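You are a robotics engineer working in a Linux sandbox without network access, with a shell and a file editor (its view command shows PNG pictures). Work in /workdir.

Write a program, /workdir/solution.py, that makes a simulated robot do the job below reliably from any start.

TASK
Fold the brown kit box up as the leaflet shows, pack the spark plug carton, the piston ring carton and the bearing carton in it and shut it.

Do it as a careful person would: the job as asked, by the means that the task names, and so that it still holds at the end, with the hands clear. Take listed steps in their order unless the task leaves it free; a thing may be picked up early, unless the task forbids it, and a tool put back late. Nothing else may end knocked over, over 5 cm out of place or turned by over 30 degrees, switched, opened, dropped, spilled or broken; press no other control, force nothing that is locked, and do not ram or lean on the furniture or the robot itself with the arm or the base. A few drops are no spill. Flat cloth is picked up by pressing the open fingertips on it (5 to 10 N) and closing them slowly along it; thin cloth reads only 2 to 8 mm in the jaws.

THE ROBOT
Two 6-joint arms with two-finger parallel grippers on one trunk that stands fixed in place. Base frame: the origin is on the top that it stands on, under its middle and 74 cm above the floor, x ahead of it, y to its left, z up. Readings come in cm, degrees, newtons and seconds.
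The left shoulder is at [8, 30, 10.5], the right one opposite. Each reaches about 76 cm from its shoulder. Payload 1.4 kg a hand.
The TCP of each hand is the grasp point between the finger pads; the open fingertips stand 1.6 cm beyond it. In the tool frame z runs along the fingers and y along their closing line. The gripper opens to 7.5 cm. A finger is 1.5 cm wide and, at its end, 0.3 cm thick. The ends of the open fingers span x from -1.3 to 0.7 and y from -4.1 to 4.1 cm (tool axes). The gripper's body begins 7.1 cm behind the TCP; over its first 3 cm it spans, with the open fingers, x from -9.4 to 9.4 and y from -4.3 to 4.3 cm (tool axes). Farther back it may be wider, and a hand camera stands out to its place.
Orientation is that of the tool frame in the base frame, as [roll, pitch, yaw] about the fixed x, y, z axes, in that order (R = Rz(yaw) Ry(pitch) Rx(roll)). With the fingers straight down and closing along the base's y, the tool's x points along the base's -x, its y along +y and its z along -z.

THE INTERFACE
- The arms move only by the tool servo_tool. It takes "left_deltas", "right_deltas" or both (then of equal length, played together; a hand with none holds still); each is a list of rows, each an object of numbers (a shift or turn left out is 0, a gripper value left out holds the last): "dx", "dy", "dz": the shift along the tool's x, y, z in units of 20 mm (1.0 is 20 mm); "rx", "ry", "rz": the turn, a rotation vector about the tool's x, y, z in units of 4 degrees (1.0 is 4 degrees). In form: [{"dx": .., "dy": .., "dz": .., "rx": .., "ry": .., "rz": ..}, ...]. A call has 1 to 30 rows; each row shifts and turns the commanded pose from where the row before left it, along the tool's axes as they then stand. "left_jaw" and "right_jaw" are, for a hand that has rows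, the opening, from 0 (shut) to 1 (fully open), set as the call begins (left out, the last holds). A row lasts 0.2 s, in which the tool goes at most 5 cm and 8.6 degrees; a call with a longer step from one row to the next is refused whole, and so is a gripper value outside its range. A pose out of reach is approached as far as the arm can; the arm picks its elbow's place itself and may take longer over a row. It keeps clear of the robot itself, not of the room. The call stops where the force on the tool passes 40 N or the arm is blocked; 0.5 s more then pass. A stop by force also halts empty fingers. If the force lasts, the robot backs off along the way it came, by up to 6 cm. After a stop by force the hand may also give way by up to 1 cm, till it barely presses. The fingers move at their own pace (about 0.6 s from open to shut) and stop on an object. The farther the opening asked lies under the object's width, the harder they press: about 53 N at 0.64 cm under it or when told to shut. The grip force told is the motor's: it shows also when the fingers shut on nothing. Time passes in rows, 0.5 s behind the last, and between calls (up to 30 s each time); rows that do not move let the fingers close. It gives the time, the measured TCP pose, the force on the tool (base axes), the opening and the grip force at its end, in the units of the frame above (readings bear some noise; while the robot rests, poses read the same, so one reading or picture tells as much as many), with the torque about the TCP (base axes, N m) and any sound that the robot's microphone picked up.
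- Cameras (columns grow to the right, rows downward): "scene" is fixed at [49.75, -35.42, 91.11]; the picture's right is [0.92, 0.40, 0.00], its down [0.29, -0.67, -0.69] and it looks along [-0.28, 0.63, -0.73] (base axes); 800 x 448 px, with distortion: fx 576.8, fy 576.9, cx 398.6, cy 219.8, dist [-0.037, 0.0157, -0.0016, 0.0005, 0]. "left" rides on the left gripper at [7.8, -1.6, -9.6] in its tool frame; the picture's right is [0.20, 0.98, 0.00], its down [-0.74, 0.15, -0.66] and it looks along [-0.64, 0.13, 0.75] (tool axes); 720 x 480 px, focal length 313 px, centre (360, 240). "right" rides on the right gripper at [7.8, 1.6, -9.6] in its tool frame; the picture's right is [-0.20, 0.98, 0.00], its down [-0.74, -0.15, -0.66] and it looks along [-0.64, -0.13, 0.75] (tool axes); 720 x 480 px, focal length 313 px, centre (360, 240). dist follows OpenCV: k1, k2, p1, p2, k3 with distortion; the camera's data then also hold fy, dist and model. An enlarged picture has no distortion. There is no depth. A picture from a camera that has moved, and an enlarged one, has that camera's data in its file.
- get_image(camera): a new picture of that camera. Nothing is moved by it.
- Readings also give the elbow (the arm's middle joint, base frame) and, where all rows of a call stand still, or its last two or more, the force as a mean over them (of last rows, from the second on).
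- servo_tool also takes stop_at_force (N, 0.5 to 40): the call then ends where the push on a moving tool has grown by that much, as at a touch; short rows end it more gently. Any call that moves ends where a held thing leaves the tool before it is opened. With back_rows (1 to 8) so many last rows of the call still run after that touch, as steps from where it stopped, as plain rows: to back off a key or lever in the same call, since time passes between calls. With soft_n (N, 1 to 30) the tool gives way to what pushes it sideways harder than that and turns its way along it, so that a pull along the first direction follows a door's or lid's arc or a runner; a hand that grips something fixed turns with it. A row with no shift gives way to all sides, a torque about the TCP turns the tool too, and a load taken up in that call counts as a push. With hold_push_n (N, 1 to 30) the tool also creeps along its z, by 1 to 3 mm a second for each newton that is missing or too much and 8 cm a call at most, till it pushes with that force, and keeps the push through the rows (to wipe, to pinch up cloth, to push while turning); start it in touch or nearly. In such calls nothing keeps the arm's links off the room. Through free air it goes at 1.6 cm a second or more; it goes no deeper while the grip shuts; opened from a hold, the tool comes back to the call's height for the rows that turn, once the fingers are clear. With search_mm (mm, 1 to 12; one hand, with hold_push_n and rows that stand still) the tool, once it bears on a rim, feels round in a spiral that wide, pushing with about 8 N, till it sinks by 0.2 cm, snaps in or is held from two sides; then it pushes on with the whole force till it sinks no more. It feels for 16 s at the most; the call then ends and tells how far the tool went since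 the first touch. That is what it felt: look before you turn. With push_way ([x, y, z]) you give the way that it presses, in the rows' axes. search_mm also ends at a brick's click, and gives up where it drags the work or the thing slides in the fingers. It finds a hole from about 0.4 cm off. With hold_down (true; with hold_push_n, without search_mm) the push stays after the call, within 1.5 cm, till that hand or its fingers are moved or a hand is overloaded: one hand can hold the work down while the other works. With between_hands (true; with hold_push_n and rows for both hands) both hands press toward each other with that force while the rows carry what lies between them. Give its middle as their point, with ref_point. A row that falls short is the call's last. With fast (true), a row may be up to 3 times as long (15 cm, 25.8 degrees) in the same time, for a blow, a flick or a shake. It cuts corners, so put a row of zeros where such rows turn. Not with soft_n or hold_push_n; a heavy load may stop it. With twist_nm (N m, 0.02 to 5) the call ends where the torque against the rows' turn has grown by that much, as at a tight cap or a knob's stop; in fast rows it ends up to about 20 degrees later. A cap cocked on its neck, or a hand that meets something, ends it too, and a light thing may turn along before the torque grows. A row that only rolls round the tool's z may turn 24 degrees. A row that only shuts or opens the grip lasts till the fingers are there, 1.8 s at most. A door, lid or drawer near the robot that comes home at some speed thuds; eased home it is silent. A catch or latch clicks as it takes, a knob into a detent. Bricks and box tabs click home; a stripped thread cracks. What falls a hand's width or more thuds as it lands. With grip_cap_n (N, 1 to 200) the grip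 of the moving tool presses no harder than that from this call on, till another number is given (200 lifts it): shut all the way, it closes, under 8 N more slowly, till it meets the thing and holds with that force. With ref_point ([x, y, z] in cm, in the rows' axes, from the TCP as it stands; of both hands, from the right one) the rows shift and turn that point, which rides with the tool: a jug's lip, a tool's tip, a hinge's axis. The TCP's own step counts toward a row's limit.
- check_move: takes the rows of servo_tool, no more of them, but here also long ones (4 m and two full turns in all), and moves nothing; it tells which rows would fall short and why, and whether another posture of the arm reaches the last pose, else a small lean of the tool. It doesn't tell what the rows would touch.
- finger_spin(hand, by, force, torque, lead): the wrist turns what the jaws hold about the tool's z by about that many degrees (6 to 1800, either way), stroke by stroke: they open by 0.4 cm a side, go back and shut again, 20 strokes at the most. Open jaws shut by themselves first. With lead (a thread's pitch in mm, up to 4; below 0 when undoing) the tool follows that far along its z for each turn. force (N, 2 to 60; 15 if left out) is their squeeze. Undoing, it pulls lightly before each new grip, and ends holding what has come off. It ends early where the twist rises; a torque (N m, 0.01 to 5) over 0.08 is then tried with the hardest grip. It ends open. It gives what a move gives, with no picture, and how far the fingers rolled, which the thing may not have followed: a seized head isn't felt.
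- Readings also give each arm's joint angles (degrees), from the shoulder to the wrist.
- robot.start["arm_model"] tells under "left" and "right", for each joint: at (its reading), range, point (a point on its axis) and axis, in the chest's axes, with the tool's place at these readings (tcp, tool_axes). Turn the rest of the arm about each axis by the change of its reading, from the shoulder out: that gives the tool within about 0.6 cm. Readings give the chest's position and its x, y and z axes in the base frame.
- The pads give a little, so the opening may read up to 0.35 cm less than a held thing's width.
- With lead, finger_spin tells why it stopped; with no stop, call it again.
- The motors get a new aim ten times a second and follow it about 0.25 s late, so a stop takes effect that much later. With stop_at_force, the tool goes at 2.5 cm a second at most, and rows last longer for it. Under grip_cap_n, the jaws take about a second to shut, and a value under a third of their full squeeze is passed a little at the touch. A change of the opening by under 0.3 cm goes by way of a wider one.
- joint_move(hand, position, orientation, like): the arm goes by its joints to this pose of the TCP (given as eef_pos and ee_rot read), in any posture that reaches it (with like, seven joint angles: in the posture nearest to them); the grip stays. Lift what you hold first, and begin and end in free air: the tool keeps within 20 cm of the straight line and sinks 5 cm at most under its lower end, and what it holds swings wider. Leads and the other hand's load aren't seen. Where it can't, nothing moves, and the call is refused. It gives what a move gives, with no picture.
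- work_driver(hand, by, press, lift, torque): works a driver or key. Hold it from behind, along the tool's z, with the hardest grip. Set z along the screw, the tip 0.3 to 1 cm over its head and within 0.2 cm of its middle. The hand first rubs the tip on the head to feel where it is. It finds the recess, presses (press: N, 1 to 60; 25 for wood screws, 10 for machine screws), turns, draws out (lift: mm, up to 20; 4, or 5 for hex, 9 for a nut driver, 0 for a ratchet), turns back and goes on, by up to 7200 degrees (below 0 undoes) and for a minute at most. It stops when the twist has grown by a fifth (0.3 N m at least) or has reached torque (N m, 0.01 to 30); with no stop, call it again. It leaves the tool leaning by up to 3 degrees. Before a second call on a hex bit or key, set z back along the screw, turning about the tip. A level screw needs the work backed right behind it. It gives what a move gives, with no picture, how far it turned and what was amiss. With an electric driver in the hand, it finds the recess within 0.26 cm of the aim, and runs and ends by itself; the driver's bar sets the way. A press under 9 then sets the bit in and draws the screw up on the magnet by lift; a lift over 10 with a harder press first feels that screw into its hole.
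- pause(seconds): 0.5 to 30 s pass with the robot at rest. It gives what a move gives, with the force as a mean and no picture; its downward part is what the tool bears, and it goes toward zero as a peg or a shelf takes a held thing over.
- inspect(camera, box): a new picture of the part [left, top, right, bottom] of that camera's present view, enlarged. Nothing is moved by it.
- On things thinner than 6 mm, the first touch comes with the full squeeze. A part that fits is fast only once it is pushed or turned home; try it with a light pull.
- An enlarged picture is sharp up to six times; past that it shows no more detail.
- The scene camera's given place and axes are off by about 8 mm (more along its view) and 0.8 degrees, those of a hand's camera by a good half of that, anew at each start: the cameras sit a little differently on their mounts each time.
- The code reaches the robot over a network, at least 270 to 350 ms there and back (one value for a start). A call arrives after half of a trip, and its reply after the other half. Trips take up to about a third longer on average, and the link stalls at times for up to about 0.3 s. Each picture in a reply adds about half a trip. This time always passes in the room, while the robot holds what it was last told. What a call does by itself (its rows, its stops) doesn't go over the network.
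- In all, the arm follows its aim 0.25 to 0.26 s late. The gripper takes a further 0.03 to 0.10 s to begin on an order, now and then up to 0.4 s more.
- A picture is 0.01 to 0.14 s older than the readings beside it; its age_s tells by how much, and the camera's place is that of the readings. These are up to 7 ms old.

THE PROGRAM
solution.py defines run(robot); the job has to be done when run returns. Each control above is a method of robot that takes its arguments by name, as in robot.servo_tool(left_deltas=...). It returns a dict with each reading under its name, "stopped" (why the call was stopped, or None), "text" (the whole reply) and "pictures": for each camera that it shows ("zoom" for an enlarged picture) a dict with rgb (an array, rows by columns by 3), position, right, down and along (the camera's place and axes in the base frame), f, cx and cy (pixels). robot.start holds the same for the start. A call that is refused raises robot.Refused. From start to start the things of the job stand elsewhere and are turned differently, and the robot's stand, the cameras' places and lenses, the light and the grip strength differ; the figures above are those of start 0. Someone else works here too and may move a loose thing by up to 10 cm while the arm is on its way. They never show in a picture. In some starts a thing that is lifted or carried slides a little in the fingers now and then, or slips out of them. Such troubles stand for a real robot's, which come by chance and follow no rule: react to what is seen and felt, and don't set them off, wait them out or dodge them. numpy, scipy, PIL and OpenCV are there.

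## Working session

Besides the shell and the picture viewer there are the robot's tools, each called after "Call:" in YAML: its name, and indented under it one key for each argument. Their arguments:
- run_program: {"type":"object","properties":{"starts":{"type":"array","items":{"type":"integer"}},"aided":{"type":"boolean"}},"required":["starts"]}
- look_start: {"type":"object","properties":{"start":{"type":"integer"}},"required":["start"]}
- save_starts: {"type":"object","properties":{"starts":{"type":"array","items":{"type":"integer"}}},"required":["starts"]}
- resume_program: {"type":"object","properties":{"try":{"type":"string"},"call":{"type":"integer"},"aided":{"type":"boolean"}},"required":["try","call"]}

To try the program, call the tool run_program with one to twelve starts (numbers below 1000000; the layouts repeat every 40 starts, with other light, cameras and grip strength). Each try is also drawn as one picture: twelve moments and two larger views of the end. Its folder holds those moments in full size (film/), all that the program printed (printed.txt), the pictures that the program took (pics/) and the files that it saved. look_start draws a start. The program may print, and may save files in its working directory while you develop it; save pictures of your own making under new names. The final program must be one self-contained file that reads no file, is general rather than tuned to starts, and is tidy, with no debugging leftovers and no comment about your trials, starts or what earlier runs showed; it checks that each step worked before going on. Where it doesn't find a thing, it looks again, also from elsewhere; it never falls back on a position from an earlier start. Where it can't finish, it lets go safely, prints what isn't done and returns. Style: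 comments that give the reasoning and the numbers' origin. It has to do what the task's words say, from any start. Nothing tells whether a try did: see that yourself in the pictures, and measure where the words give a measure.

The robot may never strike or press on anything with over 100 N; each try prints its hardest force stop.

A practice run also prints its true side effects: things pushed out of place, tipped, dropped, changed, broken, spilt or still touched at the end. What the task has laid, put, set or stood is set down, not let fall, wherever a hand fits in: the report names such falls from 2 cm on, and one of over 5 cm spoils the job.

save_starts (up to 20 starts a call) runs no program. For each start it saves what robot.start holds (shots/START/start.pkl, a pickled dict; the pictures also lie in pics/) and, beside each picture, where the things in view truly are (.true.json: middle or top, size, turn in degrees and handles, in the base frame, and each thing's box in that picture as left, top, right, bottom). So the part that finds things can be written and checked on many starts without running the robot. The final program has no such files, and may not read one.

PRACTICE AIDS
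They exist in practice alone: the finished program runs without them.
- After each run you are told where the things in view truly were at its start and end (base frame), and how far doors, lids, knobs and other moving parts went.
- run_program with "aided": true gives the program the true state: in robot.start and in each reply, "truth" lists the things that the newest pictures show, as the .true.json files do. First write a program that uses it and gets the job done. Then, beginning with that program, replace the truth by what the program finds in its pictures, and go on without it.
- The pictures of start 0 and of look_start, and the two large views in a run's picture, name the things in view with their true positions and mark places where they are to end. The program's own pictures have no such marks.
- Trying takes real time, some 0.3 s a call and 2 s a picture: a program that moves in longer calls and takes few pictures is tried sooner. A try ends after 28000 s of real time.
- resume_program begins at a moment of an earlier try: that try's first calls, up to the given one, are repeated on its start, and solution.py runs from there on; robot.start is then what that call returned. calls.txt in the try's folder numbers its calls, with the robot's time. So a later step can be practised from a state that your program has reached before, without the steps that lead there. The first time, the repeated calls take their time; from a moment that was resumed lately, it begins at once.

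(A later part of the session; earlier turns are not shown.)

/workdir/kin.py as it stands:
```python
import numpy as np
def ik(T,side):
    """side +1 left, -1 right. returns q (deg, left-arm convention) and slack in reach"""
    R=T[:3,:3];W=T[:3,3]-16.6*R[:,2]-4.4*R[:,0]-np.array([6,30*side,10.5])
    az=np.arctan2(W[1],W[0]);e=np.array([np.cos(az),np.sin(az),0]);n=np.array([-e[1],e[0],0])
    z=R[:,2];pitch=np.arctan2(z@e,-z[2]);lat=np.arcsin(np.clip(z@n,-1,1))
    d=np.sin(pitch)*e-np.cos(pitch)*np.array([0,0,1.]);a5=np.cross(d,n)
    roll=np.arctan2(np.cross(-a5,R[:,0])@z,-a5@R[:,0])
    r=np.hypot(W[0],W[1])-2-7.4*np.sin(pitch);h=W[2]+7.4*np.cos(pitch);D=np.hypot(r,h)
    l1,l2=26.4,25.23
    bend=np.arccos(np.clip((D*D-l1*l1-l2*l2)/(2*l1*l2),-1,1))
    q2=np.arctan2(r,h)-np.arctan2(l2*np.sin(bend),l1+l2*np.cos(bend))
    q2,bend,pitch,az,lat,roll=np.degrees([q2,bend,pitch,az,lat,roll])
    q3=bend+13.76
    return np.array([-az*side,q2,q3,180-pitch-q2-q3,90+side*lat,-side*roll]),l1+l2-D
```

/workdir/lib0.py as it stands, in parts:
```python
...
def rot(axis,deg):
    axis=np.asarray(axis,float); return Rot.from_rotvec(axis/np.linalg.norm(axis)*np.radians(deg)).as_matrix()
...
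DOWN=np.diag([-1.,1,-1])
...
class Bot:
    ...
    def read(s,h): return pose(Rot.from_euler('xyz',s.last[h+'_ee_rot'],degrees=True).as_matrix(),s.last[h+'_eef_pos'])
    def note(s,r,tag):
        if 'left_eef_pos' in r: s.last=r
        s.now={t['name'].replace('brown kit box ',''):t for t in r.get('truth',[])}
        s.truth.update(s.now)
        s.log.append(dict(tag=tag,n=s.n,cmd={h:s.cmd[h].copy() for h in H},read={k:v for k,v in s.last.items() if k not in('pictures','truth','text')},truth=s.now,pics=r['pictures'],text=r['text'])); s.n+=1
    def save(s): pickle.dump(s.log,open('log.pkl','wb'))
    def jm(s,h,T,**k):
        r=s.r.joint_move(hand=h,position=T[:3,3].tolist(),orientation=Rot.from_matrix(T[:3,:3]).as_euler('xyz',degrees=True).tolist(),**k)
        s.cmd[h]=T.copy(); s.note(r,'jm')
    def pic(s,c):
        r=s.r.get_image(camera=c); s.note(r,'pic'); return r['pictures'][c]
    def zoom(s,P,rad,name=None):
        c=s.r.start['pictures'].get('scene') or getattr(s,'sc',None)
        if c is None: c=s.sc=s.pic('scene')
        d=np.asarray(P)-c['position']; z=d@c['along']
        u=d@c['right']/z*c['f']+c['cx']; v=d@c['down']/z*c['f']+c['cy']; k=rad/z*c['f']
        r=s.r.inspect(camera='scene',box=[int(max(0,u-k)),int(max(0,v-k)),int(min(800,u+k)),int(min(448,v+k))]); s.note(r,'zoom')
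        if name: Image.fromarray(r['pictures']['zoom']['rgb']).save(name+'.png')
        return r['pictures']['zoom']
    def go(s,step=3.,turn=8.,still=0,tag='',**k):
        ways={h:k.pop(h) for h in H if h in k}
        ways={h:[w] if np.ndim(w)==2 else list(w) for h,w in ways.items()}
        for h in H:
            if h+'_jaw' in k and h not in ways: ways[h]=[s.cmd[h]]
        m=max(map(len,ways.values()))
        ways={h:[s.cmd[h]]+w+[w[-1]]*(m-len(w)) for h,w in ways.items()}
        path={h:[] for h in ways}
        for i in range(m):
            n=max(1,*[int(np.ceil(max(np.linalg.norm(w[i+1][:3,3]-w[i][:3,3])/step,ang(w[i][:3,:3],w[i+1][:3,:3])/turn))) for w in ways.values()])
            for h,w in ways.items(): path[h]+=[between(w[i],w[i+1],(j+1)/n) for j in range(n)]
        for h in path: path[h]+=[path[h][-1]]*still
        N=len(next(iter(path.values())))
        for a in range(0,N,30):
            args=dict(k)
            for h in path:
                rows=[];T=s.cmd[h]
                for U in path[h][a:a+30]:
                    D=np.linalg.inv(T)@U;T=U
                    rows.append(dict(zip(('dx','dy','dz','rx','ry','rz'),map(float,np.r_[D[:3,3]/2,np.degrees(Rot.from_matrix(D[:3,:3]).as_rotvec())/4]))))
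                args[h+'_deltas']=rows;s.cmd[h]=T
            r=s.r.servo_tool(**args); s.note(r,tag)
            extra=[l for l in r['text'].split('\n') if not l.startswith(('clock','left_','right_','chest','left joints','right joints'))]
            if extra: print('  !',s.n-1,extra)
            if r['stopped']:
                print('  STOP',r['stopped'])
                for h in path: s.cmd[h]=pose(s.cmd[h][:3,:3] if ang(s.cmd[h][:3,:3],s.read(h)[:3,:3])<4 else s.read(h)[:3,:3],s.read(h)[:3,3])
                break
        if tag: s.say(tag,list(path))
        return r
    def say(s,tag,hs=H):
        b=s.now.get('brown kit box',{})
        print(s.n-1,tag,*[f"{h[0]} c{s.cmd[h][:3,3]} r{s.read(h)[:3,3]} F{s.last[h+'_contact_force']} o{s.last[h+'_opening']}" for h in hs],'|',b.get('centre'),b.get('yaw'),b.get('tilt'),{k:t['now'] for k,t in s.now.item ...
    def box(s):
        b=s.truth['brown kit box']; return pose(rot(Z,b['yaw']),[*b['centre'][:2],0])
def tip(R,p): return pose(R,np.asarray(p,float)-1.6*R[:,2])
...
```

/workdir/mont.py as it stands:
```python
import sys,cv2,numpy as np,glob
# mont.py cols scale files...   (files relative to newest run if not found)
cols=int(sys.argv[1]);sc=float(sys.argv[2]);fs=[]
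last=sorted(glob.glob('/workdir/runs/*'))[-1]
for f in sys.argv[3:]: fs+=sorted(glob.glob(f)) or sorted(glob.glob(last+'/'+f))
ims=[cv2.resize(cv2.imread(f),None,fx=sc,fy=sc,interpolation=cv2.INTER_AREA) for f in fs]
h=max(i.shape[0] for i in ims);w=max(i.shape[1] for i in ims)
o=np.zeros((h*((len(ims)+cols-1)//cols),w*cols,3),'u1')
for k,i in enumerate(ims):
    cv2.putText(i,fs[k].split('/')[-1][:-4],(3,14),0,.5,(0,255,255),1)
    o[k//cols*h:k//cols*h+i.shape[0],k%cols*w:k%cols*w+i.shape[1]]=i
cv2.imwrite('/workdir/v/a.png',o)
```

View /workdir/v/a.png

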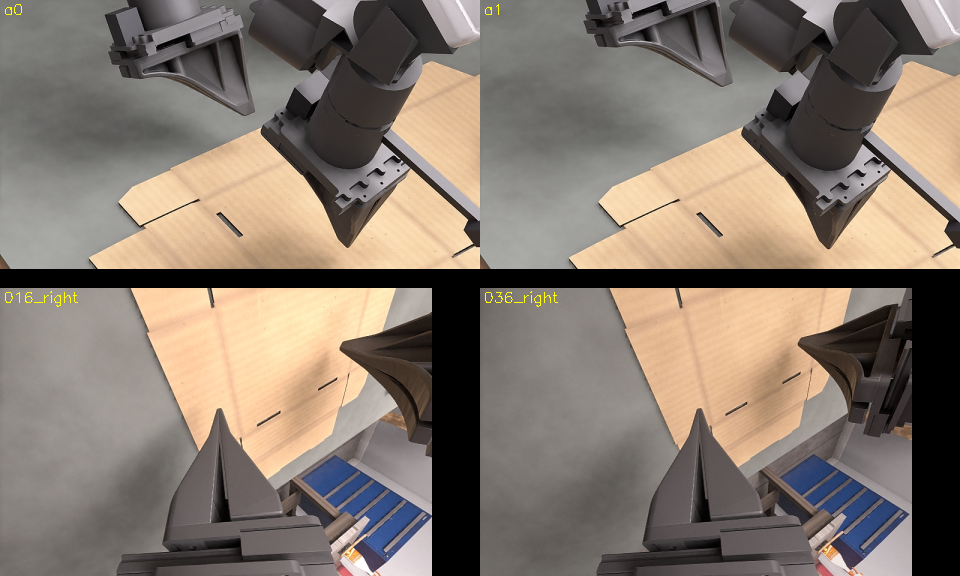

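```bash
cd /workdir && sed -i "s/if r\['stopped'\]:/if r['stopped'] or 'out of reach' in r['text']:/" lib0.py && cat > e2.py <<'E'
def exp(b):
    B=b.box(); R=B[:3,:3]
    W=lambda *p:(B@[*p,1])[:3]
    Rr=rot(Z,48)@rot(Y,-15)@DOWN
    Rl=rot(R[:,1],28)@rot(Z,-132)@DOWN
    b.go(left_jaw=0,right_jaw=0)
    b.jm('right',tip(Rr,W(-6,0,6)))
    b.jm('left',tip(Rl,W(16.5,-2,6)))
    b.pic('left');b.pic('right');b.pic('scene')
    for z in (.4,0,-.8):
        b.go(right=tip(Rr,W(-6,0,z)),left=tip(Rl,W(16.5,-2,max(z,-.1))),still=2,tag='down')
    for x in (15,14,13,12.5):
        b.go(left=tip(Rl,W(x,-2,-.1)),still=2,tag='in')
    b.pic('left');b.zoom(W(12,0,2),12,'a0');b.pic('scene')
    for x,z in ((-12.5,.5),(-12.5,1),(-12.5,1.5),(-12.3,2),(-12,2.5),(-11,3),(-10,3),(-9.5,3),(-15,3),(-8,3),(-15,3),(-6,3),(-15,3)):
        b.go(left=tip(Rl,W(-x,-2,z)),still=2,step=1,tag='fold')
    b.pic('left');b.zoom(W(12,0,2),12,'a1')
    b.note(b.r.pause(seconds=20),'p');b.say('pause')
E
cat lib0.py e2.py > solution.py; python3 dry.py 15
```

```text
dry ok 32
```

Call:
run_program:
  starts: [15]
  aided: true

```text
start 15: the program ran to its end; ended at 65 s after 32 calls; force stops 0; side effects: kit box is still touched; picture: runs/009_start15/film.png
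truly, at the start (base frame, cm): brown kit box middle [27.0, -10.2, 0.2], turned 138.0 degrees; spark plug carton middle [29.8, 34.4, 1.5], turned 13.0 degrees; brown kit box inside top [26.8, -10.3, 0.3], turned 138.0 degrees; piston ring carton middle [31.6, 26.9, 1.3], turned 13.0 degrees; bearing carton middle [33.6, 18.7, 1.4], turned 13.0 degrees; spares tray middle [31.7, 26.5, 0.5], turned 13.0 degrees; brown kit box left back ear middle [29.3, -25.2, 0.2], turned to 0.0 degrees (shut 90.0, open 0.0); brown kit box left side middle [35.7, -18.2, 0.2], turned to -0.0 degrees (shut 90.0, open 0.0); brown kit box left lid wing middle [22.1, -31.4, 0.2], turned to 0.0 degrees (shut 90.0, open 0.0); brown kit box left front ear middle [42.1, -11.1, 0.2], turned to -0.0 degrees (shut 90.0, open 0.0); brown kit box back wall middle [20.5, -17.3, 0.2], turned to -0.0 degrees (shut 90.0, open 0.0); brown kit box lid middle [14.4, -24.0, 0.2], turned to 0.0 degrees (shut 90.0, open 0.0); brown kit box front wall middle [33.4, -3.1, 0.2], turned to -0.0 degrees (shut 90.0, open 0.0); brown kit box inner wall middle [37.4, 1.3, 0.2], turned to 0.0 degrees (shut 90.0, open 0.0); brown kit box right front ear middle [24.6, 4.7, 0.2], turned to -0.0 degrees (shut 90.0, open 0.0); brown kit box wall top middle [35.4, -0.9, 0.2], turned to -0.0 degrees (shut 90.0, open 0.0)
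truly, at the end (base frame, cm): brown kit box middle [27.0, -10.2, 0.2], turned 138.0 degrees; spark plug carton middle [29.8, 34.4, 1.5], turned 13.0 degrees; brown kit box inside top [26.9, -10.3, 0.3], turned 138.0 degrees; piston ring carton middle [31.6, 26.9, 1.3], turned 13.0 degrees; bearing carton middle [33.6, 18.7, 1.4], turned 13.0 degrees; brown kit box left side middle [35.8, -18.2, 0.2], turned to 0.0 degrees (shut 90.0, open 0.0); brown kit box right side middle [18.3, -2.3, 0.2], turned to 0.0 degrees (shut 90.0, open 0.0); brown kit box right front ear middle [24.7, 4.8, 0.2], turned to -0.0 degrees (shut 90.0, open 0.0); brown kit box left back ear middle [29.3, -25.2, 0.2], turned to 0.0 degrees (shut 90.0, open 0.0); brown kit box back wall middle [20.6, -17.3, 0.2], turned to 0.0 degrees (shut 90.0, open 0.0); brown kit box left front ear middle [42.2, -11.1, 0.2], turned to 0.0 degrees (shut 90.0, open 0.0); brown kit box front wall middle [33.5, -3.1, 0.2], turned to 0.0 degrees (shut 90.0, open 0.0); brown kit box right back ear middle [11.9, -9.3, 0.2], turned to 0.0 degrees (shut 90.0, open 0.0); brown kit box wall top middle [35.5, -0.9, 0.2], turned to -0.0 degrees (shut 90.0, open 0.0); brown kit box inner wall middle [37.5, 1.2, 0.2], turned to -0.0 degrees (shut 90.0, open 0.0); brown kit box left lid wing middle [22.2, -31.4, 0.2], turned to 0.0 degrees (shut 90.0, open 0.0)
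truly, parts that move: brown kit box left back ear turns from 90 (shut) to 0 (open) degrees: 0 at the start, 0 to 0 on the way, 0 at the end; brown kit box left side turns from 90 (shut) to 0 (open) degrees: -0 at the start, -0 to -0 on the way, 0 at the end; brown kit box left lid wing turns from 90 (shut) to 0 (open) degrees: 0 at the start, 0 to 0 on the way, 0 at the end; brown kit box left front ear turns from 90 (shut) to 0 (open) degrees: -0 at the start, -0 to -0 on the way, 0 at the end; brown kit box back wall turns from 90 (shut) to 0 (open) degrees: -0 at the start, -0 to -0 on the way, 0 at the end; brown kit box lid turns from 90 (shut) to 0 (open) degrees: 0 at the start, 0 to 0 on the way, 0 at the end; brown kit box front wall turns from 90 (shut) to 0 (open) degrees: -0 at the start, -0 to -0 on the way, 0 at the end; brown kit box inner wall turns from 90 (shut) to 0 (open) degrees: 0 at the start, 0 to 0 on the way, -0 at the end
```

```bash
cd /workdir && ./pr ; python3 mont.py 2 .6 'a*.png' 'pics/0[1-9]*left.png'
```

```text
7 down l c[15.52  2.83  1.81] r[15.5   2.84  2.3 ] F[-2.5, 1.3, 5.9] o0.0 r c[ 31.18 -14.52   1.95] r[ 31.36 -14.45   2.33] F[0.3, 0.2, 0.8] o0.0 | [27.0, -10.2, 0.2] 138.0 0 {}
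8 down l c[15.52  2.83  1.41] r[15.53  2.86  2.28] F[-2.0, 1.9, 7.7] o0.0 r c[ 31.18 -14.52   1.55] r[ 31.32 -14.44   2.13] F[0.5, 0.3, 4.2] o0.0 | [27.0, -10.2, 0.2] 138.0 0 {}
9 down l c[15.52  2.83  1.31] r[15.54  2.87  2.28] F[-3.8, 1.5, 8.0] o0.0 r c[ 31.18 -14.52   0.75] r[ 31.34 -14.44   2.08] F[0.1, -0.3, 10.8] o0.0 | [27.0, -10.2, 0.2] 138.0 0 {}
10 in l c[16.63  1.83  1.31] r[15.71  2.83  2.27] F[-8.7, 8.7, 14.8] o0.0 | [27.0, -10.2, 0.2] 138.0 0 {}
11 in l c[17.38  1.16  1.31] r[15.82  2.78  2.27] F[-12.8, 9.8, 19.3] o0.0 | [27.0, -10.2, 0.2] 138.0 0 {}
12 in l c[18.12  0.49  1.31] r[15.95  2.75  2.25] F[-14.9, 10.5, 22.5] o0.0 | [27.0, -10.2, 0.2] 138.0 0 {}
13 in l c[18.49  0.15  1.31] r[16.    2.72  2.24] F[-16.5, 10.8, 23.2] o0.0 | [27.0, -10.2, 0.2] 138.0 0 {}
17 fold l c[18.49  0.15  1.91] r[15.99  2.71  2.26] F[-14.4, 9.3, 18.5] o0.0 | [27.0, -10.2, 0.2] 138.0 0 {}
18 fold l c[18.49  0.15  2.41] r[17.58  1.25  2.32] F[-3.8, 3.5, 5.1] o0.0 | [27.0, -10.2, 0.2] 138.0 0 {}
19 fold l c[18.49  0.15  2.91] r[17.58  1.25  2.34] F[-2.6, 2.7, 1.4] o0.0 | [27.0, -10.2, 0.2] 138.0 0 {}
20 fold l c[18.64  0.02  3.41] r[18.11  0.76  2.84] F[-0.4, 1.8, -1.3] o0.0 | [27.0, -10.2, 0.2] 138.0 0 {}
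21 fold l c[18.86 -0.18  3.91] r[18.55 -0.11  3.66] F[-0.5, 1.9, -0.2] o0.0 | [27.0, -10.2, 0.2] 138.0 0 {}
22 fold l c[19.61 -0.85  4.41] r[19.4  -0.78  4.38] F[-0.5, 1.1, -0.3] o0.0 | [27.0, -10.2, 0.2] 138.0 0 {}
23 fold l c[20.35 -1.52  4.41] r[20.27 -1.38  4.43] F[-1.1, 1.1, -1.1] o0.0 | [27.0, -10.2, 0.2] 138.0 0 {}
24 fold l c[20.72 -1.85  4.41] r[20.65 -1.63  4.4 ] F[-0.6, 1.3, -0.1] o0.0 | [27.0, -10.2, 0.2] 138.0 0 {}
25 fold l c[16.63  1.83  4.41] r[16.68  1.65  4.32] F[0.6, -0.1, 0.0] o0.0 | [27.0, -10.2, 0.2] 138.0 0 {}
26 fold l c[21.83 -2.86  4.41] r[21.65 -2.47  4.37] F[-1.0, 1.3, -0.4] o0.0 | [27.0, -10.2, 0.2] 138.0 0 {}
27 fold l c[16.63  1.83  4.41] r[16.6   1.52  4.32] F[0.1, -2.0, -0.1] o0.0 | [27.0, -10.2, 0.2] 138.0 0 {}
28 fold l c[23.32 -4.2   4.41] r[23.07 -3.85  4.41] F[-0.7, 1.5, 0.3] o0.0 | [27.0, -10.2, 0.2] 138.0 0 {}
29 fold l c[16.63  1.83  4.41] r[16.73  1.5   4.39] F[-0.5, -0.6, -1.0] o0.0 | [27.0, -10.2, 0.2] 138.0 0 {}
32 pause l c[16.63  1.83  4.41] r[16.69  1.58  4.35] F[0.6, -0.1, -1.0] o0.0 r c[ 31.18 -14.52   0.75] r[ 31.39 -14.44   2.08] F[-0.6, -0.6, 10.8] o0.0 | [27.0, -10.2, 0.2] 138.0 0 {}
```

View /workdir/v/a.png

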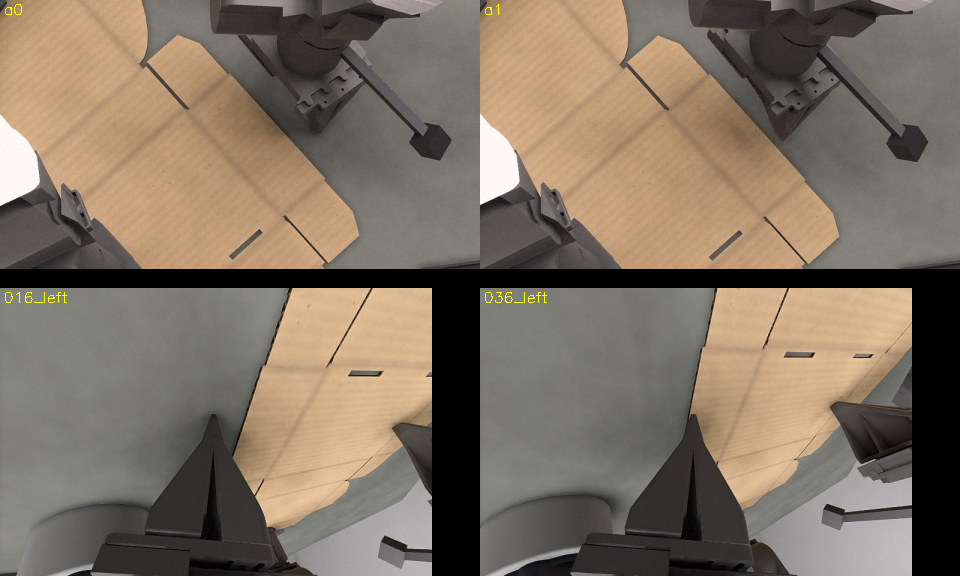

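```bash
cd /workdir && python3 - <<'E'
s=open('lib0.py').read()
s=s.replace("""f"{h[0]} c{s.cmd[h][:3,3]} r{s.read(h)[:3,3]} F{s.last[h+'_contact_force']} o{s.last[h+'_opening']}\"""","""f"{h[0]} c{f(s.cmd[h])} r{f(s.read(h))} F{(Bi[:3,:3]@s.force(h)).round(1).tolist()} o{s.last[h+'_opening']}".replace(', ',',')""")
s=s.replace("        b=s.now.get(","        Bi=np.linalg.inv(getattr(s,'B',np.eye(4)));f=lambda T:(Bi@T@[0,0,1.6,1])[:3].round(2).tolist()\n        b=s.now.get(")
s=s.replace("    def box(s):","    def force(s,h): return np.array(s.last.get(h+'_mean force',s.last[h+'_contact_force']))\n    def box(s):")
open('lib0.py','w').write(s)
E
cat > e2.py <<'E'
def exp(b):
    B=b.B=b.box(); R=B[:3,:3]
    W=lambda *p:(B@[*p,1])[:3]
    Rr=rot(Z,48)@rot(Y,-15)@DOWN
    Rl=rot(R[:,1],28)@rot(Z,-132)@DOWN
    b.go(left_jaw=0,right_jaw=0)
    b.jm('right',tip(Rr,W(-6,0,6)))
    b.jm('left',tip(Rl,W(16,-2,6)))
    b.pic('scene')
    b.go(right=tip(Rr,W(-6,0,-.8)),left=tip(Rl,W(16,-2,2)),step=1.5,still=2,tag='down')
    for z in (1.7,1.4,1.2,1,.8,.5,.8,1,1.2):
        b.go(left=tip(Rl,W(16,-2,z)),still=3,tag='down');b.pic('left')
    for x in (15,14,13,12.5):
        b.go(left=tip(Rl,W(x,-2,1.2)),still=2,tag='in')
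    b.pic('left');b.zoom(W(12,0,2),12,'a0');b.pic('scene')
    for x,z in ((-12.5,1.6),(-12.5,2),(-12.5,2.5),(-12.3,3),(-12,3.5),(-11,3.5),(-10,3.5),(-9.5,3.5),(-15,3.5),(-8,3.5),(-15,3.5),(-6,3.5),(-15,3.5)):
        b.go(left=tip(Rl,W(-x,-2,z)),still=2,step=1,tag='fold')
    b.pic('left');b.zoom(W(12,0,2),12,'a1')
    b.note(b.r.pause(seconds=10),'p');b.say('pause')
E
cat lib0.py e2.py > solution.py; python3 dry.py 15
```

```text
dry ok 46
```

Call:
run_program:
  starts: [15]
  aided: true

```text
start 15: the program ran to its end; ended at 70 s after 46 calls; force stops 0; side effects: kit box is still touched; picture: runs/010_start15/film.png
truly, at the start (base frame, cm): brown kit box middle [27.0, -10.2, 0.2], turned 138.0 degrees; spark plug carton middle [29.8, 34.4, 1.5], turned 13.0 degrees; brown kit box inside top [26.8, -10.3, 0.3], turned 138.0 degrees; piston ring carton middle [31.6, 26.9, 1.3], turned 13.0 degrees; bearing carton middle [33.6, 18.7, 1.4], turned 13.0 degrees; spares tray middle [31.7, 26.5, 0.5], turned 13.0 degrees; brown kit box left back ear middle [29.3, -25.2, 0.2], turned to 0.0 degrees (shut 90.0, open 0.0); brown kit box left side middle [35.7, -18.2, 0.2], turned to -0.0 degrees (shut 90.0, open 0.0); brown kit box left lid wing middle [22.1, -31.4, 0.2], turned to 0.0 degrees (shut 90.0, open 0.0); brown kit box left front ear middle [42.1, -11.1, 0.2], turned to -0.0 degrees (shut 90.0, open 0.0); brown kit box back wall middle [20.5, -17.3, 0.2], turned to -0.0 degrees (shut 90.0, open 0.0); brown kit box lid middle [14.4, -24.0, 0.2], turned to 0.0 degrees (shut 90.0, open 0.0); brown kit box front wall middle [33.4, -3.1, 0.2], turned to -0.0 degrees (shut 90.0, open 0.0); brown kit box inner wall middle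 [37.4, 1.3, 0.2], turned to 0.0 degrees (shut 90.0, open 0.0); brown kit box right front ear middle [24.6, 4.7, 0.2], turned to -0.0 degrees (shut 90.0, open 0.0); brown kit box wall top middle [35.4, -0.9, 0.2], turned to -0.0 degrees (shut 90.0, open 0.0)
truly, at the end (base frame, cm): brown kit box middle [27.0, -10.2, 0.2], turned 138.0 degrees; spark plug carton middle [29.8, 34.4, 1.5], turned 13.0 degrees; brown kit box inside top [26.9, -10.3, 0.3], turned 138.0 degrees; piston ring carton middle [31.6, 26.9, 1.3], turned 13.0 degrees; bearing carton middle [33.6, 18.7, 1.4], turned 13.0 degrees; brown kit box left side middle [35.8, -18.2, 0.2], turned to 0.1 degrees (shut 90.0, open 0.0); brown kit box right side middle [18.3, -2.3, 0.2], turned to 0.0 degrees (shut 90.0, open 0.0); brown kit box right front ear middle [24.7, 4.7, 0.2], turned to 0.0 degrees (shut 90.0, open 0.0); brown kit box left back ear middle [29.4, -25.2, 0.2], turned to 0.1 degrees (shut 90.0, open 0.0); brown kit box back wall middle [20.6, -17.3, 0.2], turned to 0.0 degrees (shut 90.0, open 0.0); brown kit box left front ear middle [42.1, -11.1, 0.2], turned to -0.0 degrees (shut 90.0, open 0.0); brown kit box front wall middle [33.4, -3.1, 0.2], turned to 0.0 degrees (shut 90.0, open 0.0); brown kit box right back ear middle [11.9, -9.3, 0.2], turned to 0.1 degrees (shut 90.0, open 0.0); brown kit box wall top middle [35.4, -0.9, 0.2], turned to -0.0 degrees (shut 90.0, open 0.0); brown kit box inner wall middle [37.4, 1.3, 0.2], turned to -0.0 degrees (shut 90.0, open 0.0); brown kit box left lid wing middle [22.2, -31.4, 0.2], turned to 0.0 degrees (shut 90.0, open 0.0)
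truly, parts that move: brown kit box left back ear turns from 90 (shut) to 0 (open) degrees: 0 at the start, 0 to 0.1 on the way, 0.1 at the end; brown kit box left side turns from 90 (shut) to 0 (open) degrees: -0 at the start, -0 to 0.1 on the way, 0.1 at the end; brown kit box left lid wing turns from 90 (shut) to 0 (open) degrees: 0 at the start, 0 to 0 on the way, 0 at the end; brown kit box left front ear turns from 90 (shut) to 0 (open) degrees: -0 at the start, -0 to -0 on the way, -0 at the end; brown kit box back wall turns from 90 (shut) to 0 (open) degrees: -0 at the start, -0 to -0 on the way, 0 at the end; brown kit box lid turns from 90 (shut) to 0 (open) degrees: 0 at the start, 0 to 0 on the way, -0 at the end; brown kit box front wall turns from 90 (shut) to 0 (open) degrees: -0 at the start, -0 to -0 on the way, 0 at the end; brown kit box inner wall turns from 90 (shut) to 0 (open) degrees: 0 at the start, 0 to 0 on the way, -0 at the end
```

```bash
cd /workdir && ./pr ; python3 mont.py 2 .6 'a*.png'
```

```text
5 down l c[16.0,-2.0,2.0] r[16.01,-1.92,2.23] F[-0.3,-0.1,0.8] o0.0 r c[-6.0,0.0,-0.8] r[-6.12,-0.2,0.53] F[-0.3,0.2,11.0] o0.0 | [27.0, -10.2, 0.2] 138.0 0 {}
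6 down l c[16.0,-2.0,1.7] r[16.01,-1.94,1.93] F[-0.2,-0.2,1.1] o0.0 | [27.0, -10.2, 0.2] 138.0 0 {}
8 down l c[16.0,-2.0,1.4] r[16.0,-1.94,1.54] F[0.4,-0.5,0.8] o0.0 | [27.0, -10.2, 0.2] 138.0 0 {}
10 down l c[16.0,-2.0,1.2] r[16.01,-1.94,1.39] F[-0.1,-0.4,0.7] o0.0 | [27.0, -10.2, 0.2] 138.0 0 {}
12 down l c[16.0,-2.0,1.0] r[15.95,-1.85,1.24] F[0.1,-0.1,0.6] o0.0 | [27.0, -10.2, 0.2] 138.0 0 {}
14 down l c[16.0,-2.0,0.8] r[15.95,-1.87,1.06] F[0.2,-0.2,1.0] o0.0 | [27.0, -10.2, 0.2] 138.0 0 {}
16 down l c[16.0,-2.0,0.5] r[15.94,-1.87,0.89] F[1.3,0.2,3.6] o0.0 | [27.0, -10.2, 0.2] 138.0 0 {}
18 down l c[16.0,-2.0,0.8] r[15.93,-1.88,0.9] F[0.2,-0.2,1.0] o0.0 | [27.0, -10.2, 0.2] 138.0 0 {}
20 down l c[16.0,-2.0,1.0] r[15.94,-1.85,0.91] F[-0.6,-0.0,-0.4] o0.0 | [27.0, -10.2, 0.2] 138.0 0 {}
22 down l c[16.0,-2.0,1.2] r[15.96,-1.91,0.91] F[0.2,-0.5,-0.8] o0.0 | [27.0, -10.2, 0.2] 138.0 0 {}
24 in l c[15.0,-2.0,1.2] r[15.17,-2.03,1.16] F[1.4,-0.9,0.0] o0.0 | [27.0, -10.2, 0.2] 138.0 0 {}
25 in l c[14.0,-2.0,1.2] r[14.36,-2.18,1.1] F[1.4,-1.2,-0.0] o0.0 | [27.0, -10.2, 0.2] 138.0 0 {}
26 in l c[13.0,-2.0,1.2] r[13.89,-2.22,1.08] F[5.5,-0.6,2.9] o0.0 | [27.0, -10.2, 0.2] 138.0 0 {}
27 in l c[12.5,-2.0,1.2] r[13.87,-2.22,1.08] F[7.4,-0.2,4.8] o0.0 | [27.0, -10.2, 0.2] 138.0 0 {}
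31 fold l c[12.5,-2.0,1.6] r[13.19,-2.07,1.38] F[1.8,-0.7,0.1] o0.0 | [27.0, -10.2, 0.2] 138.0 0 {}
32 fold l c[12.5,-2.0,2.0] r[12.79,-1.88,1.76] F[1.1,-0.5,-0.6] o0.0 | [27.0, -10.2, 0.2] 138.0 0 {}
33 fold l c[12.5,-2.0,2.5] r[12.82,-1.94,1.97] F[0.4,-0.1,-1.2] o0.0 | [27.0, -10.2, 0.2] 138.0 0 {}
34 fold l c[12.3,-2.0,3.0] r[12.59,-1.89,2.39] F[-0.0,0.3,-1.3] o0.0 | [27.0, -10.2, 0.2] 138.0 0 {}
35 fold l c[12.0,-2.0,3.5] r[12.33,-1.93,2.91] F[0.1,0.0,-1.4] o0.0 | [27.0, -10.2, 0.2] 138.0 0 {}
36 fold l c[11.0,-2.0,3.5] r[11.29,-2.0,3.45] F[1.9,-0.5,-0.6] o0.0 | [27.0, -10.2, 0.2] 138.0 0 {}
37 fold l c[10.0,-2.0,3.5] r[10.34,-2.14,3.47] F[1.9,-0.9,-0.4] o0.0 | [27.0, -10.2, 0.2] 138.0 0 {}
38 fold l c[9.5,-2.0,3.5] r[9.82,-2.04,3.54] F[2.4,-0.9,-0.4] o0.0 | [27.0, -10.2, 0.2] 138.0 0 {}
39 fold l c[15.0,-2.0,3.5] r[14.81,-1.84,3.35] F[-1.6,0.8,0.0] o0.0 | [27.0, -10.2, 0.2] 138.0 0 {}
40 fold l c[8.0,-2.0,3.5] r[8.38,-2.2,3.41] F[1.5,-0.8,-0.2] o0.0 | [27.0, -10.2, 0.2] 138.0 0 {}
41 fold l c[15.0,-2.0,3.5] r[14.77,-1.81,3.36] F[-1.6,1.4,-0.3] o0.0 | [27.0, -10.2, 0.2] 138.0 0 {}
42 fold l c[6.0,-2.0,3.5] r[6.44,-2.13,3.4] F[1.8,-0.9,-0.1] o0.0 | [27.0, -10.2, 0.2] 138.0 0 {}
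43 fold l c[15.0,-2.0,3.5] r[14.83,-1.8,3.4] F[-1.9,0.7,-0.3] o0.0 | [27.0, -10.2, 0.2] 138.0 0 {}
46 pause l c[15.0,-2.0,3.5] r[14.88,-1.82,3.39] F[-1.2,0.7,-0.0] o0.0 r c[-6.0,0.0,-0.8] r[-6.15,-0.22,0.53] F[0.2,0.8,9.7] o0.0 | [27.0, -10.2, 0.2] 138.0 0 {}
```

```bash
cd /workdir && cat >> lib0.py <<'E'
def touch(b,h,T,n=3.):
    """lower from T till the force grows; returns command pose at zero force"""
    b.go(**{h:T},still=3); f0=b.force(h)[2]; g0=b.read(h)[2,3]-b.cmd[h][2,3]
    for i in range(12):
        T=T.copy();T[2,3]-=.5;b.go(**{h:T},still=3,tag='touch')
        if b.force(h)[2]>f0+n: break
    T=T.copy();T[2,3]=b.read(h)[2,3];return T
def sh(T,d):
    T=T.copy();T[:3,3]+=d;return T
E
cat > e2.py <<'E'
def exp(b):
    B=b.B=b.box(); R=B[:3,:3]
    W=lambda *p:(B@[*p,1])[:3]
    Rr=rot(Z,48)@rot(Y,-15)@DOWN
    Rl=rot(R[:,1],20)@rot(Z,-132)@DOWN
    o=-3.75*Rl[:,1]*np.sign(Rl[:,1]@R[:,0])
    b.go(left_jaw=1,right_jaw=0)
    b.jm('right',tip(Rr,W(-8,0,6)))
    b.jm('left',tip(Rl,W(15.5,-2,6)+o))
    b.pic('scene')
    b.go(right=tip(Rr,W(-8,0,-.8)),left=tip(Rl,W(15.5,-2,2)+o),step=1.5,still=2,tag='down')
    T=touch(b,'left',b.cmd['left'])
    for x in (0,1,2,2.5,3):
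        b.go(left=sh(T,R@[-x,0,-.1]),still=2,tag='in')
    b.pic('left');b.zoom(W(12,0,2),12,'a0');b.pic('scene')
    for x,z in ((3,.4),(3,.8),(3,1.3),(3.3,2),(4,2.5),(5,2.5),(6,2.5),(6.5,2.5),(1,2.5)):
        b.go(left=sh(T,R@[-x,0,z]),still=2,step=1,tag='fold')
    b.pic('left');b.zoom(W(12,0,2),12,'a1')
    for x,z in ((7.5,2.5),(2,2.5),(9,2.5),(3,2.5)):
        b.go(left=sh(T,R@[-x,0,z]),still=2,step=1,tag='fold')
    b.note(b.r.pause(seconds=10),'p');b.say('pause')
E
cat lib0.py e2.py > solution.py; python3 dry.py 15
```

```text
dry ok 42
```

Call:
run_program:
  starts: [15]
  aided: true

```text
start 15: the program ran to its end; ended at 60 s after 34 calls; force stops 0; side effects: kit box is still touched; picture: runs/011_start15/film.png
truly, at the start (base frame, cm): brown kit box middle [27.0, -10.2, 0.2], turned 138.0 degrees; spark plug carton middle [29.8, 34.4, 1.5], turned 13.0 degrees; brown kit box inside top [26.8, -10.3, 0.3], turned 138.0 degrees; piston ring carton middle [31.6, 26.9, 1.3], turned 13.0 degrees; bearing carton middle [33.6, 18.7, 1.4], turned 13.0 degrees; spares tray middle [31.7, 26.5, 0.5], turned 13.0 degrees; brown kit box left back ear middle [29.3, -25.2, 0.2], turned to 0.0 degrees (shut 90.0, open 0.0); brown kit box left side middle [35.7, -18.2, 0.2], turned to -0.0 degrees (shut 90.0, open 0.0); brown kit box left lid wing middle [22.1, -31.4, 0.2], turned to 0.0 degrees (shut 90.0, open 0.0); brown kit box left front ear middle [42.1, -11.1, 0.2], turned to -0.0 degrees (shut 90.0, open 0.0); brown kit box back wall middle [20.5, -17.3, 0.2], turned to -0.0 degrees (shut 90.0, open 0.0); brown kit box lid middle [14.4, -24.0, 0.2], turned to 0.0 degrees (shut 90.0, open 0.0); brown kit box front wall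 middle [33.4, -3.1, 0.2], turned to -0.0 degrees (shut 90.0, open 0.0); brown kit box inner wall middle [37.4, 1.3, 0.2], turned to 0.0 degrees (shut 90.0, open 0.0); brown kit box right front ear middle [24.6, 4.7, 0.2], turned to -0.0 degrees (shut 90.0, open 0.0); brown kit box wall top middle [35.4, -0.9, 0.2], turned to -0.0 degrees (shut 90.0, open 0.0)
truly, at the end (base frame, cm): brown kit box middle [27.0, -10.2, 0.2], turned 138.0 degrees; spark plug carton middle [29.8, 34.4, 1.5], turned 13.0 degrees; brown kit box inside top [26.9, -10.3, 0.3], turned 138.0 degrees; piston ring carton middle [31.6, 26.9, 1.3], turned 13.0 degrees; bearing carton middle [33.6, 18.7, 1.4], turned 13.0 degrees; brown kit box left side middle [35.7, -18.2, 0.2], turned to 0.1 degrees (shut 90.0, open 0.0); brown kit box right side middle [18.3, -2.3, 0.2], turned to 0.9 degrees (shut 90.0, open 0.0); brown kit box right front ear middle [24.7, 4.8, 0.2], turned to -0.0 degrees (shut 90.0, open 0.0); brown kit box left back ear middle [29.3, -25.2, 0.2], turned to 0.1 degrees (shut 90.0, open 0.0); brown kit box left front ear middle [42.1, -11.1, 0.2], turned to -0.0 degrees (shut 90.0, open 0.0); brown kit box back wall middle [20.6, -17.3, 0.2], turned to 0.0 degrees (shut 90.0, open 0.0); brown kit box front wall middle [33.5, -3.1, 0.2], turned to -0.0 degrees (shut 90.0, open 0.0); brown kit box right back ear middle [11.9, -9.3, 0.2], turned to 0.0 degrees (shut 90.0, open 0.0); brown kit box wall top middle [35.5, -0.9, 0.2], turned to -0.0 degrees (shut 90.0, open 0.0); brown kit box inner wall middle [37.5, 1.3, 0.2], turned to -0.0 degrees (shut 90.0, open 0.0); brown kit box left lid wing middle [22.2, -31.4, 0.2], turned to 0.0 degrees (shut 90.0, open 0.0)
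truly, parts that move: brown kit box left back ear turns from 90 (shut) to 0 (open) degrees: 0 at the start, 0 to 0.1 on the way, 0.1 at the end; brown kit box left side turns from 90 (shut) to 0 (open) degrees: -0 at the start, -0 to 0.1 on the way, 0.1 at the end; brown kit box left lid wing turns from 90 (shut) to 0 (open) degrees: 0 at the start, 0 to 0 on the way, 0 at the end; brown kit box left front ear turns from 90 (shut) to 0 (open) degrees: -0 at the start, -0 to -0 on the way, -0 at the end; brown kit box back wall turns from 90 (shut) to 0 (open) degrees: -0 at the start, -0 to -0 on the way, 0 at the end; brown kit box lid turns from 90 (shut) to 0 (open) degrees: 0 at the start, 0 to 0 on the way, -0 at the end; brown kit box front wall turns from 90 (shut) to 0 (open) degrees: -0 at the start, -0 to -0 on the way, -0 at the end; brown kit box inner wall turns from 90 (shut) to 0 (open) degrees: 0 at the start, 0 to 0 on the way, -0 at the end
```

```bash
cd /workdir && ./pr ; python3 mont.py 2 .6 'a*.png' 'pics/0[1-9]*left.png'
```

```text
5 down l c[11.98,-2.0,3.28] r[11.96,-1.93,3.64] F[-0.3,0.0,0.8] o7.51 r c[-8.0,0.0,-0.8] r[-8.08,-0.16,0.51] F[-0.2,0.5,10.3] o0.0 | [27.0, -10.2, 0.2] 138.0 0 {}
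7 touch l c[11.98,-2.0,2.78] r[11.97,-1.95,3.12] F[0.0,-0.1,1.0] o7.51 | [27.0, -10.2, 0.2] 138.0 0 {}
8 touch l c[11.98,-2.0,2.28] r[11.96,-1.92,2.55] F[0.2,-0.2,0.9] o7.51 | [27.0, -10.2, 0.2] 138.0 0 {}
9 touch l c[11.98,-2.0,1.78] r[11.94,-1.9,2.11] F[0.3,0.4,0.9] o7.51 | [27.0, -10.2, 0.2] 138.0 0 {}
10 touch l c[11.98,-2.0,1.28] r[11.92,-1.9,1.91] F[1.5,0.7,6.8] o7.51 | [27.0, -10.2, 0.2] 138.0 0 {}
11 in l c[11.98,-2.0,1.81] r[11.91,-1.91,1.94] F[0.5,-0.5,0.4] o7.51 | [27.0, -10.2, 0.2] 138.0 0 {}
12 in l c[10.98,-2.0,1.81] r[11.61,-2.0,1.86] F[2.8,-0.6,0.5] o7.51 | [27.0, -10.2, 0.2] 138.0 0 {}
13 in l c[9.98,-2.0,1.81] r[10.65,-1.94,1.88] F[3.4,-0.5,0.9] o7.51 | [27.0, -10.2, 0.2] 138.0 0 {}
14 in l c[9.48,-2.0,1.81] r[10.28,-2.03,1.83] F[3.0,-0.9,0.8] o7.51 | [27.0, -10.2, 0.2] 138.0 0 {}
15 in l c[8.98,-2.0,1.81] r[10.23,-2.03,1.77] F[4.0,-0.7,1.6] o7.51 | [27.0, -10.2, 0.2] 138.0 0 {}
19 fold l c[8.98,-2.0,2.31] r[10.21,-2.07,1.85] F[3.7,-0.8,-1.0] o7.51 | [27.0, -10.2, 0.2] 138.0 0 {'right side': 0.9}
20 fold l c[8.98,-2.0,2.71] r[9.7,-1.93,2.41] F[1.9,-0.6,-1.2] o7.51 | [27.0, -10.2, 0.2] 138.0 0 {'right side': 0.9}
21 fold l c[8.98,-2.0,3.21] r[9.39,-1.79,2.71] F[0.9,-0.0,-0.8] o7.51 | [27.0, -10.2, 0.2] 138.0 0 {'right side': 0.9}
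22 fold l c[8.68,-2.0,3.91] r[8.99,-1.85,3.4] F[0.6,0.2,-1.2] o7.51 | [27.0, -10.2, 0.2] 138.0 0 {'right side': 0.9}
23 fold l c[7.98,-2.0,4.41] r[8.02,-1.86,4.51] F[2.0,-1.1,-0.4] o7.51 | [27.0, -10.2, 0.2] 138.0 0 {'right side': 0.9}
24 fold l c[6.98,-2.0,4.41] r[7.11,-1.9,4.44] F[2.0,-1.2,-0.7] o7.51 | [27.0, -10.2, 0.2] 138.0 0 {'right side': 0.9}
25 fold l c[5.98,-2.0,4.41] r[6.05,-1.93,4.53] F[2.2,-0.7,-0.4] o7.51 | [27.0, -10.2, 0.2] 138.0 0 {'right side': 0.9}
26 fold l c[5.48,-2.0,4.41] r[5.52,-1.96,4.54] F[2.1,-0.8,-0.7] o7.51 | [27.0, -10.2, 0.2] 138.0 0 {'right side': 0.9}
27 fold l c[10.98,-2.0,4.41] r[10.91,-2.04,4.2] F[-2.1,0.8,0.4] o7.51 | [27.0, -10.2, 0.2] 138.0 0 {'right side': 0.9}
30 fold l c[4.48,-2.0,4.41] r[4.57,-1.95,4.54] F[2.5,-1.2,-0.5] o7.51 | [27.0, -10.2, 0.2] 138.0 0 {'right side': 0.9}
31 fold l c[9.98,-2.0,4.41] r[9.92,-2.04,4.14] F[-1.5,0.9,-0.1] o7.51 | [27.0, -10.2, 0.2] 138.0 0 {'right side': 0.9}
32 fold l c[2.98,-2.0,4.41] r[2.99,-2.01,4.58] F[2.1,-0.8,-0.7] o7.51 | [27.0, -10.2, 0.2] 138.0 0 {'right side': 0.9}
33 fold l c[8.98,-2.0,4.41] r[8.91,-2.05,4.08] F[-1.8,0.8,-0.0] o7.51 | [27.0, -10.2, 0.2] 138.0 0 {'right side': 0.9}
34 pause l c[8.98,-2.0,4.41] r[8.95,-2.06,4.11] F[-1.4,0.7,0.2] o7.51 r c[-8.0,0.0,-0.8] r[-8.11,-0.2,0.51] F[0.2,0.9,9.4] o0.0 | [27.0, -10.2, 0.2] 138.0 0 {'right side': 0.9}
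```

```bash
cd /workdir && cat > e2.py <<'E'
def exp(b):
    B=b.B=b.box(); R=B[:3,:3]
    W=lambda *p:(B@[*p,1])[:3]
    Rr=rot(Z,48)@rot(Y,-15)@DOWN
    b.go(left_jaw=1,right_jaw=0)
    b.jm('right',tip(Rr,W(-8,0,6)))
    for k,tilt in enumerate((10,30,50)):
        Rl=rot(R[:,1],tilt)@rot(Z,-132)@DOWN
        o=-3.75*Rl[:,1]*np.sign(Rl[:,1]@R[:,0])
        if k==0:
            b.jm('left',tip(Rl,W(15.2,-4,6)+o)); b.pic('scene')
        b.go(right=tip(Rr,W(-8,0,-1.8)),left=tip(Rl,W(15.2,-4,1.5)+o),step=1.5,still=2,tag='down')
        T=touch(b,'left',b.cmd['left'])
        for x in (0,1.5,2.5,3.5,4.5):
            b.go(left=sh(T,R@[-x,0,-.2]),still=2,tag='in')
        r=b.r.inspect(camera='left',box=[200,130,320,230]);Image.fromarray(r['pictures']['zoom']['rgb']).save(f'a{k}0.png')
        b.pic('scene')
        for x,z in ((4.5,.3),(4.5,.6),(4.5,.9),(4.5,1.3),(4.5,2)):
            b.go(left=sh(T,R@[-x,0,z]),still=2,step=1,tag='fold')
        r=b.r.inspect(camera='left',box=[200,130,320,230]);Image.fromarray(r['pictures']['zoom']['rgb']).save(f'a{k}1.png')
        b.pic('scene')
        if b.now['right side']['now']>10:break
        b.go(left=sh(T,R@[0,0,2]))
    else: return
    for x,z in ((5.5,2.5),(1,2.5),(6.5,2.5),(1,2.5),(7.5,2.5),(2,2.5),(9,2.5),(3,2.5)):
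        b.go(left=sh(T,R@[-x,0,z]),still=2,step=1,tag='fold')
    b.note(b.r.pause(seconds=10),'p');b.say('pause')
E
sed -i "s/still=3,tag='touch')/still=3)/" lib0.py
cat lib0.py e2.py > solution.py; python3 dry.py 15
```

```text
Traceback (most recent call last):
  File "/workdir/dry.py", line 29, in <module>
    runpy.run_path('/workdir/solution.py')['run'](m);print('dry ok',m.n)
    ~~~~~~~~~~~~~~~~~~~~~~~~~~~~~~~~~~~~~~~~~~~~~^^^
  File "/workdir/solution.py", line 83, in run
    try: exp(b)
         ~~~^^^
  File "/workdir/solution.py", line 115, in exp
    if b.now['right side']['now']>10:break
       ~~~~~^^^^^^^^^^^^^^
KeyError: 'right side'
```

Call:
run_program:
  starts: [15]
  aided: true

```text
start 15: the program ran to its end; ended at 83 s after 64 calls; force stops 1, the hardest at 40 N; side effects: kit box is still touched; picture: runs/012_start15/film.png
truly, at the start (base frame, cm): brown kit box middle [27.0, -10.2, 0.2], turned 138.0 degrees; spark plug carton middle [29.8, 34.4, 1.5], turned 13.0 degrees; brown kit box inside top [26.8, -10.3, 0.3], turned 138.0 degrees; piston ring carton middle [31.6, 26.9, 1.3], turned 13.0 degrees; bearing carton middle [33.6, 18.7, 1.4], turned 13.0 degrees; spares tray middle [31.7, 26.5, 0.5], turned 13.0 degrees; brown kit box left back ear middle [29.3, -25.2, 0.2], turned to 0.0 degrees (shut 90.0, open 0.0); brown kit box left side middle [35.7, -18.2, 0.2], turned to -0.0 degrees (shut 90.0, open 0.0); brown kit box left lid wing middle [22.1, -31.4, 0.2], turned to 0.0 degrees (shut 90.0, open 0.0); brown kit box left front ear middle [42.1, -11.1, 0.2], turned to -0.0 degrees (shut 90.0, open 0.0); brown kit box back wall middle [20.5, -17.3, 0.2], turned to -0.0 degrees (shut 90.0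, open 0.0); brown kit box lid middle [14.4, -24.0, 0.2], turned to 0.0 degrees (shut 90.0, open 0.0); brown kit box front wall middle [33.4, -3.1, 0.2], turned to -0.0 degrees (shut 90.0, open 0.0); brown kit box inner wall middle [37.4, 1.3, 0.2], turned to 0.0 degrees (shut 90.0, open 0.0); brown kit box right front ear middle [24.6, 4.7, 0.2], turned to -0.0 degrees (shut 90.0, open 0.0); brown kit box wall top middle [35.4, -0.9, 0.2], turned to -0.0 degrees (shut 90.0, open 0.0)
truly, at the end (base frame, cm): brown kit box middle [29.0, -12.2, 0.2], turned 134.0 degrees; spark plug carton middle [29.8, 34.4, 1.5], turned 13.0 degrees; brown kit box inside top [28.9, -12.4, 0.3], turned 134.0 degrees; piston ring carton middle [31.6, 26.9, 1.3], turned 13.0 degrees; bearing carton middle [33.6, 18.7, 1.4], turned 13.0 degrees; brown kit box left side middle [37.3, -20.7, 0.2], turned to 0.8 degrees (shut 90.0, open 0.0); brown kit box right side middle [20.8, -3.8, 0.2], turned to 0.0 degrees (shut 90.0, open 0.0); brown kit box right front ear middle [27.7, 2.8, 0.2], turned to -0.0 degrees (shut 90.0, open 0.0); brown kit box left front ear middle [44.1, -14.1, 0.2], turned to -0.0 degrees (shut 90.0, open 0.0); brown kit box front wall middle [35.9, -5.6, 0.2], turned to 0.0 degrees (shut 90.0, open 0.0); brown kit box left back ear middle [30.4, -27.3, 0.2], turned to 0.1 degrees (shut 90.0, open 0.0); brown kit box back wall middle [22.2, -18.9, 0.2], turned to 0.0 degrees (shut 90.0, open 0.0); brown kit box wall top middle [38.1, -3.5, 0.2], turned to -0.0 degrees (shut 90.0, open 0.0); brown kit box right back ear middle [14.0, -10.4, 0.2], turned to 0.0 degrees (shut 90.0, open 0.0); brown kit box inner wall middle [40.2, -1.5, 0.2], turned to 0.0 degrees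 (shut 90.0, open 0.0); brown kit box lid middle [15.7, -25.2, 0.2], turned to -0.0 degrees (shut 90.0, open 0.0)
truly, parts that move: brown kit box left back ear turns from 90 (shut) to 0 (open) degrees: 0 at the start, 0 to 0.1 on the way, 0.1 at the end; brown kit box left side turns from 90 (shut) to 0 (open) degrees: -0 at the start, -0 to 1.9 on the way, 0.8 at the end; brown kit box left lid wing turns from 90 (shut) to 0 (open) degrees: 0 at the start, 0 to 0.3 on the way, 0.3 at the end; brown kit box left front ear turns from 90 (shut) to 0 (open) degrees: -0 at the start, -0 to -0 on the way, -0 at the end; brown kit box back wall turns from 90 (shut) to 0 (open) degrees: -0 at the start, -0 to 0.6 on the way, 0 at the end; brown kit box lid turns from 90 (shut) to 0 (open) degrees: 0 at the start, -0.1 to 0 on the way, -0 at the end; brown kit box front wall turns from 90 (shut) to 0 (open) degrees: -0 at the start, -0 to 0.1 on the way, 0 at the end; brown kit box inner wall turns from 90 (shut) to 0 (open) degrees: 0 at the start, 0 to 0 on the way, 0 at the end
```

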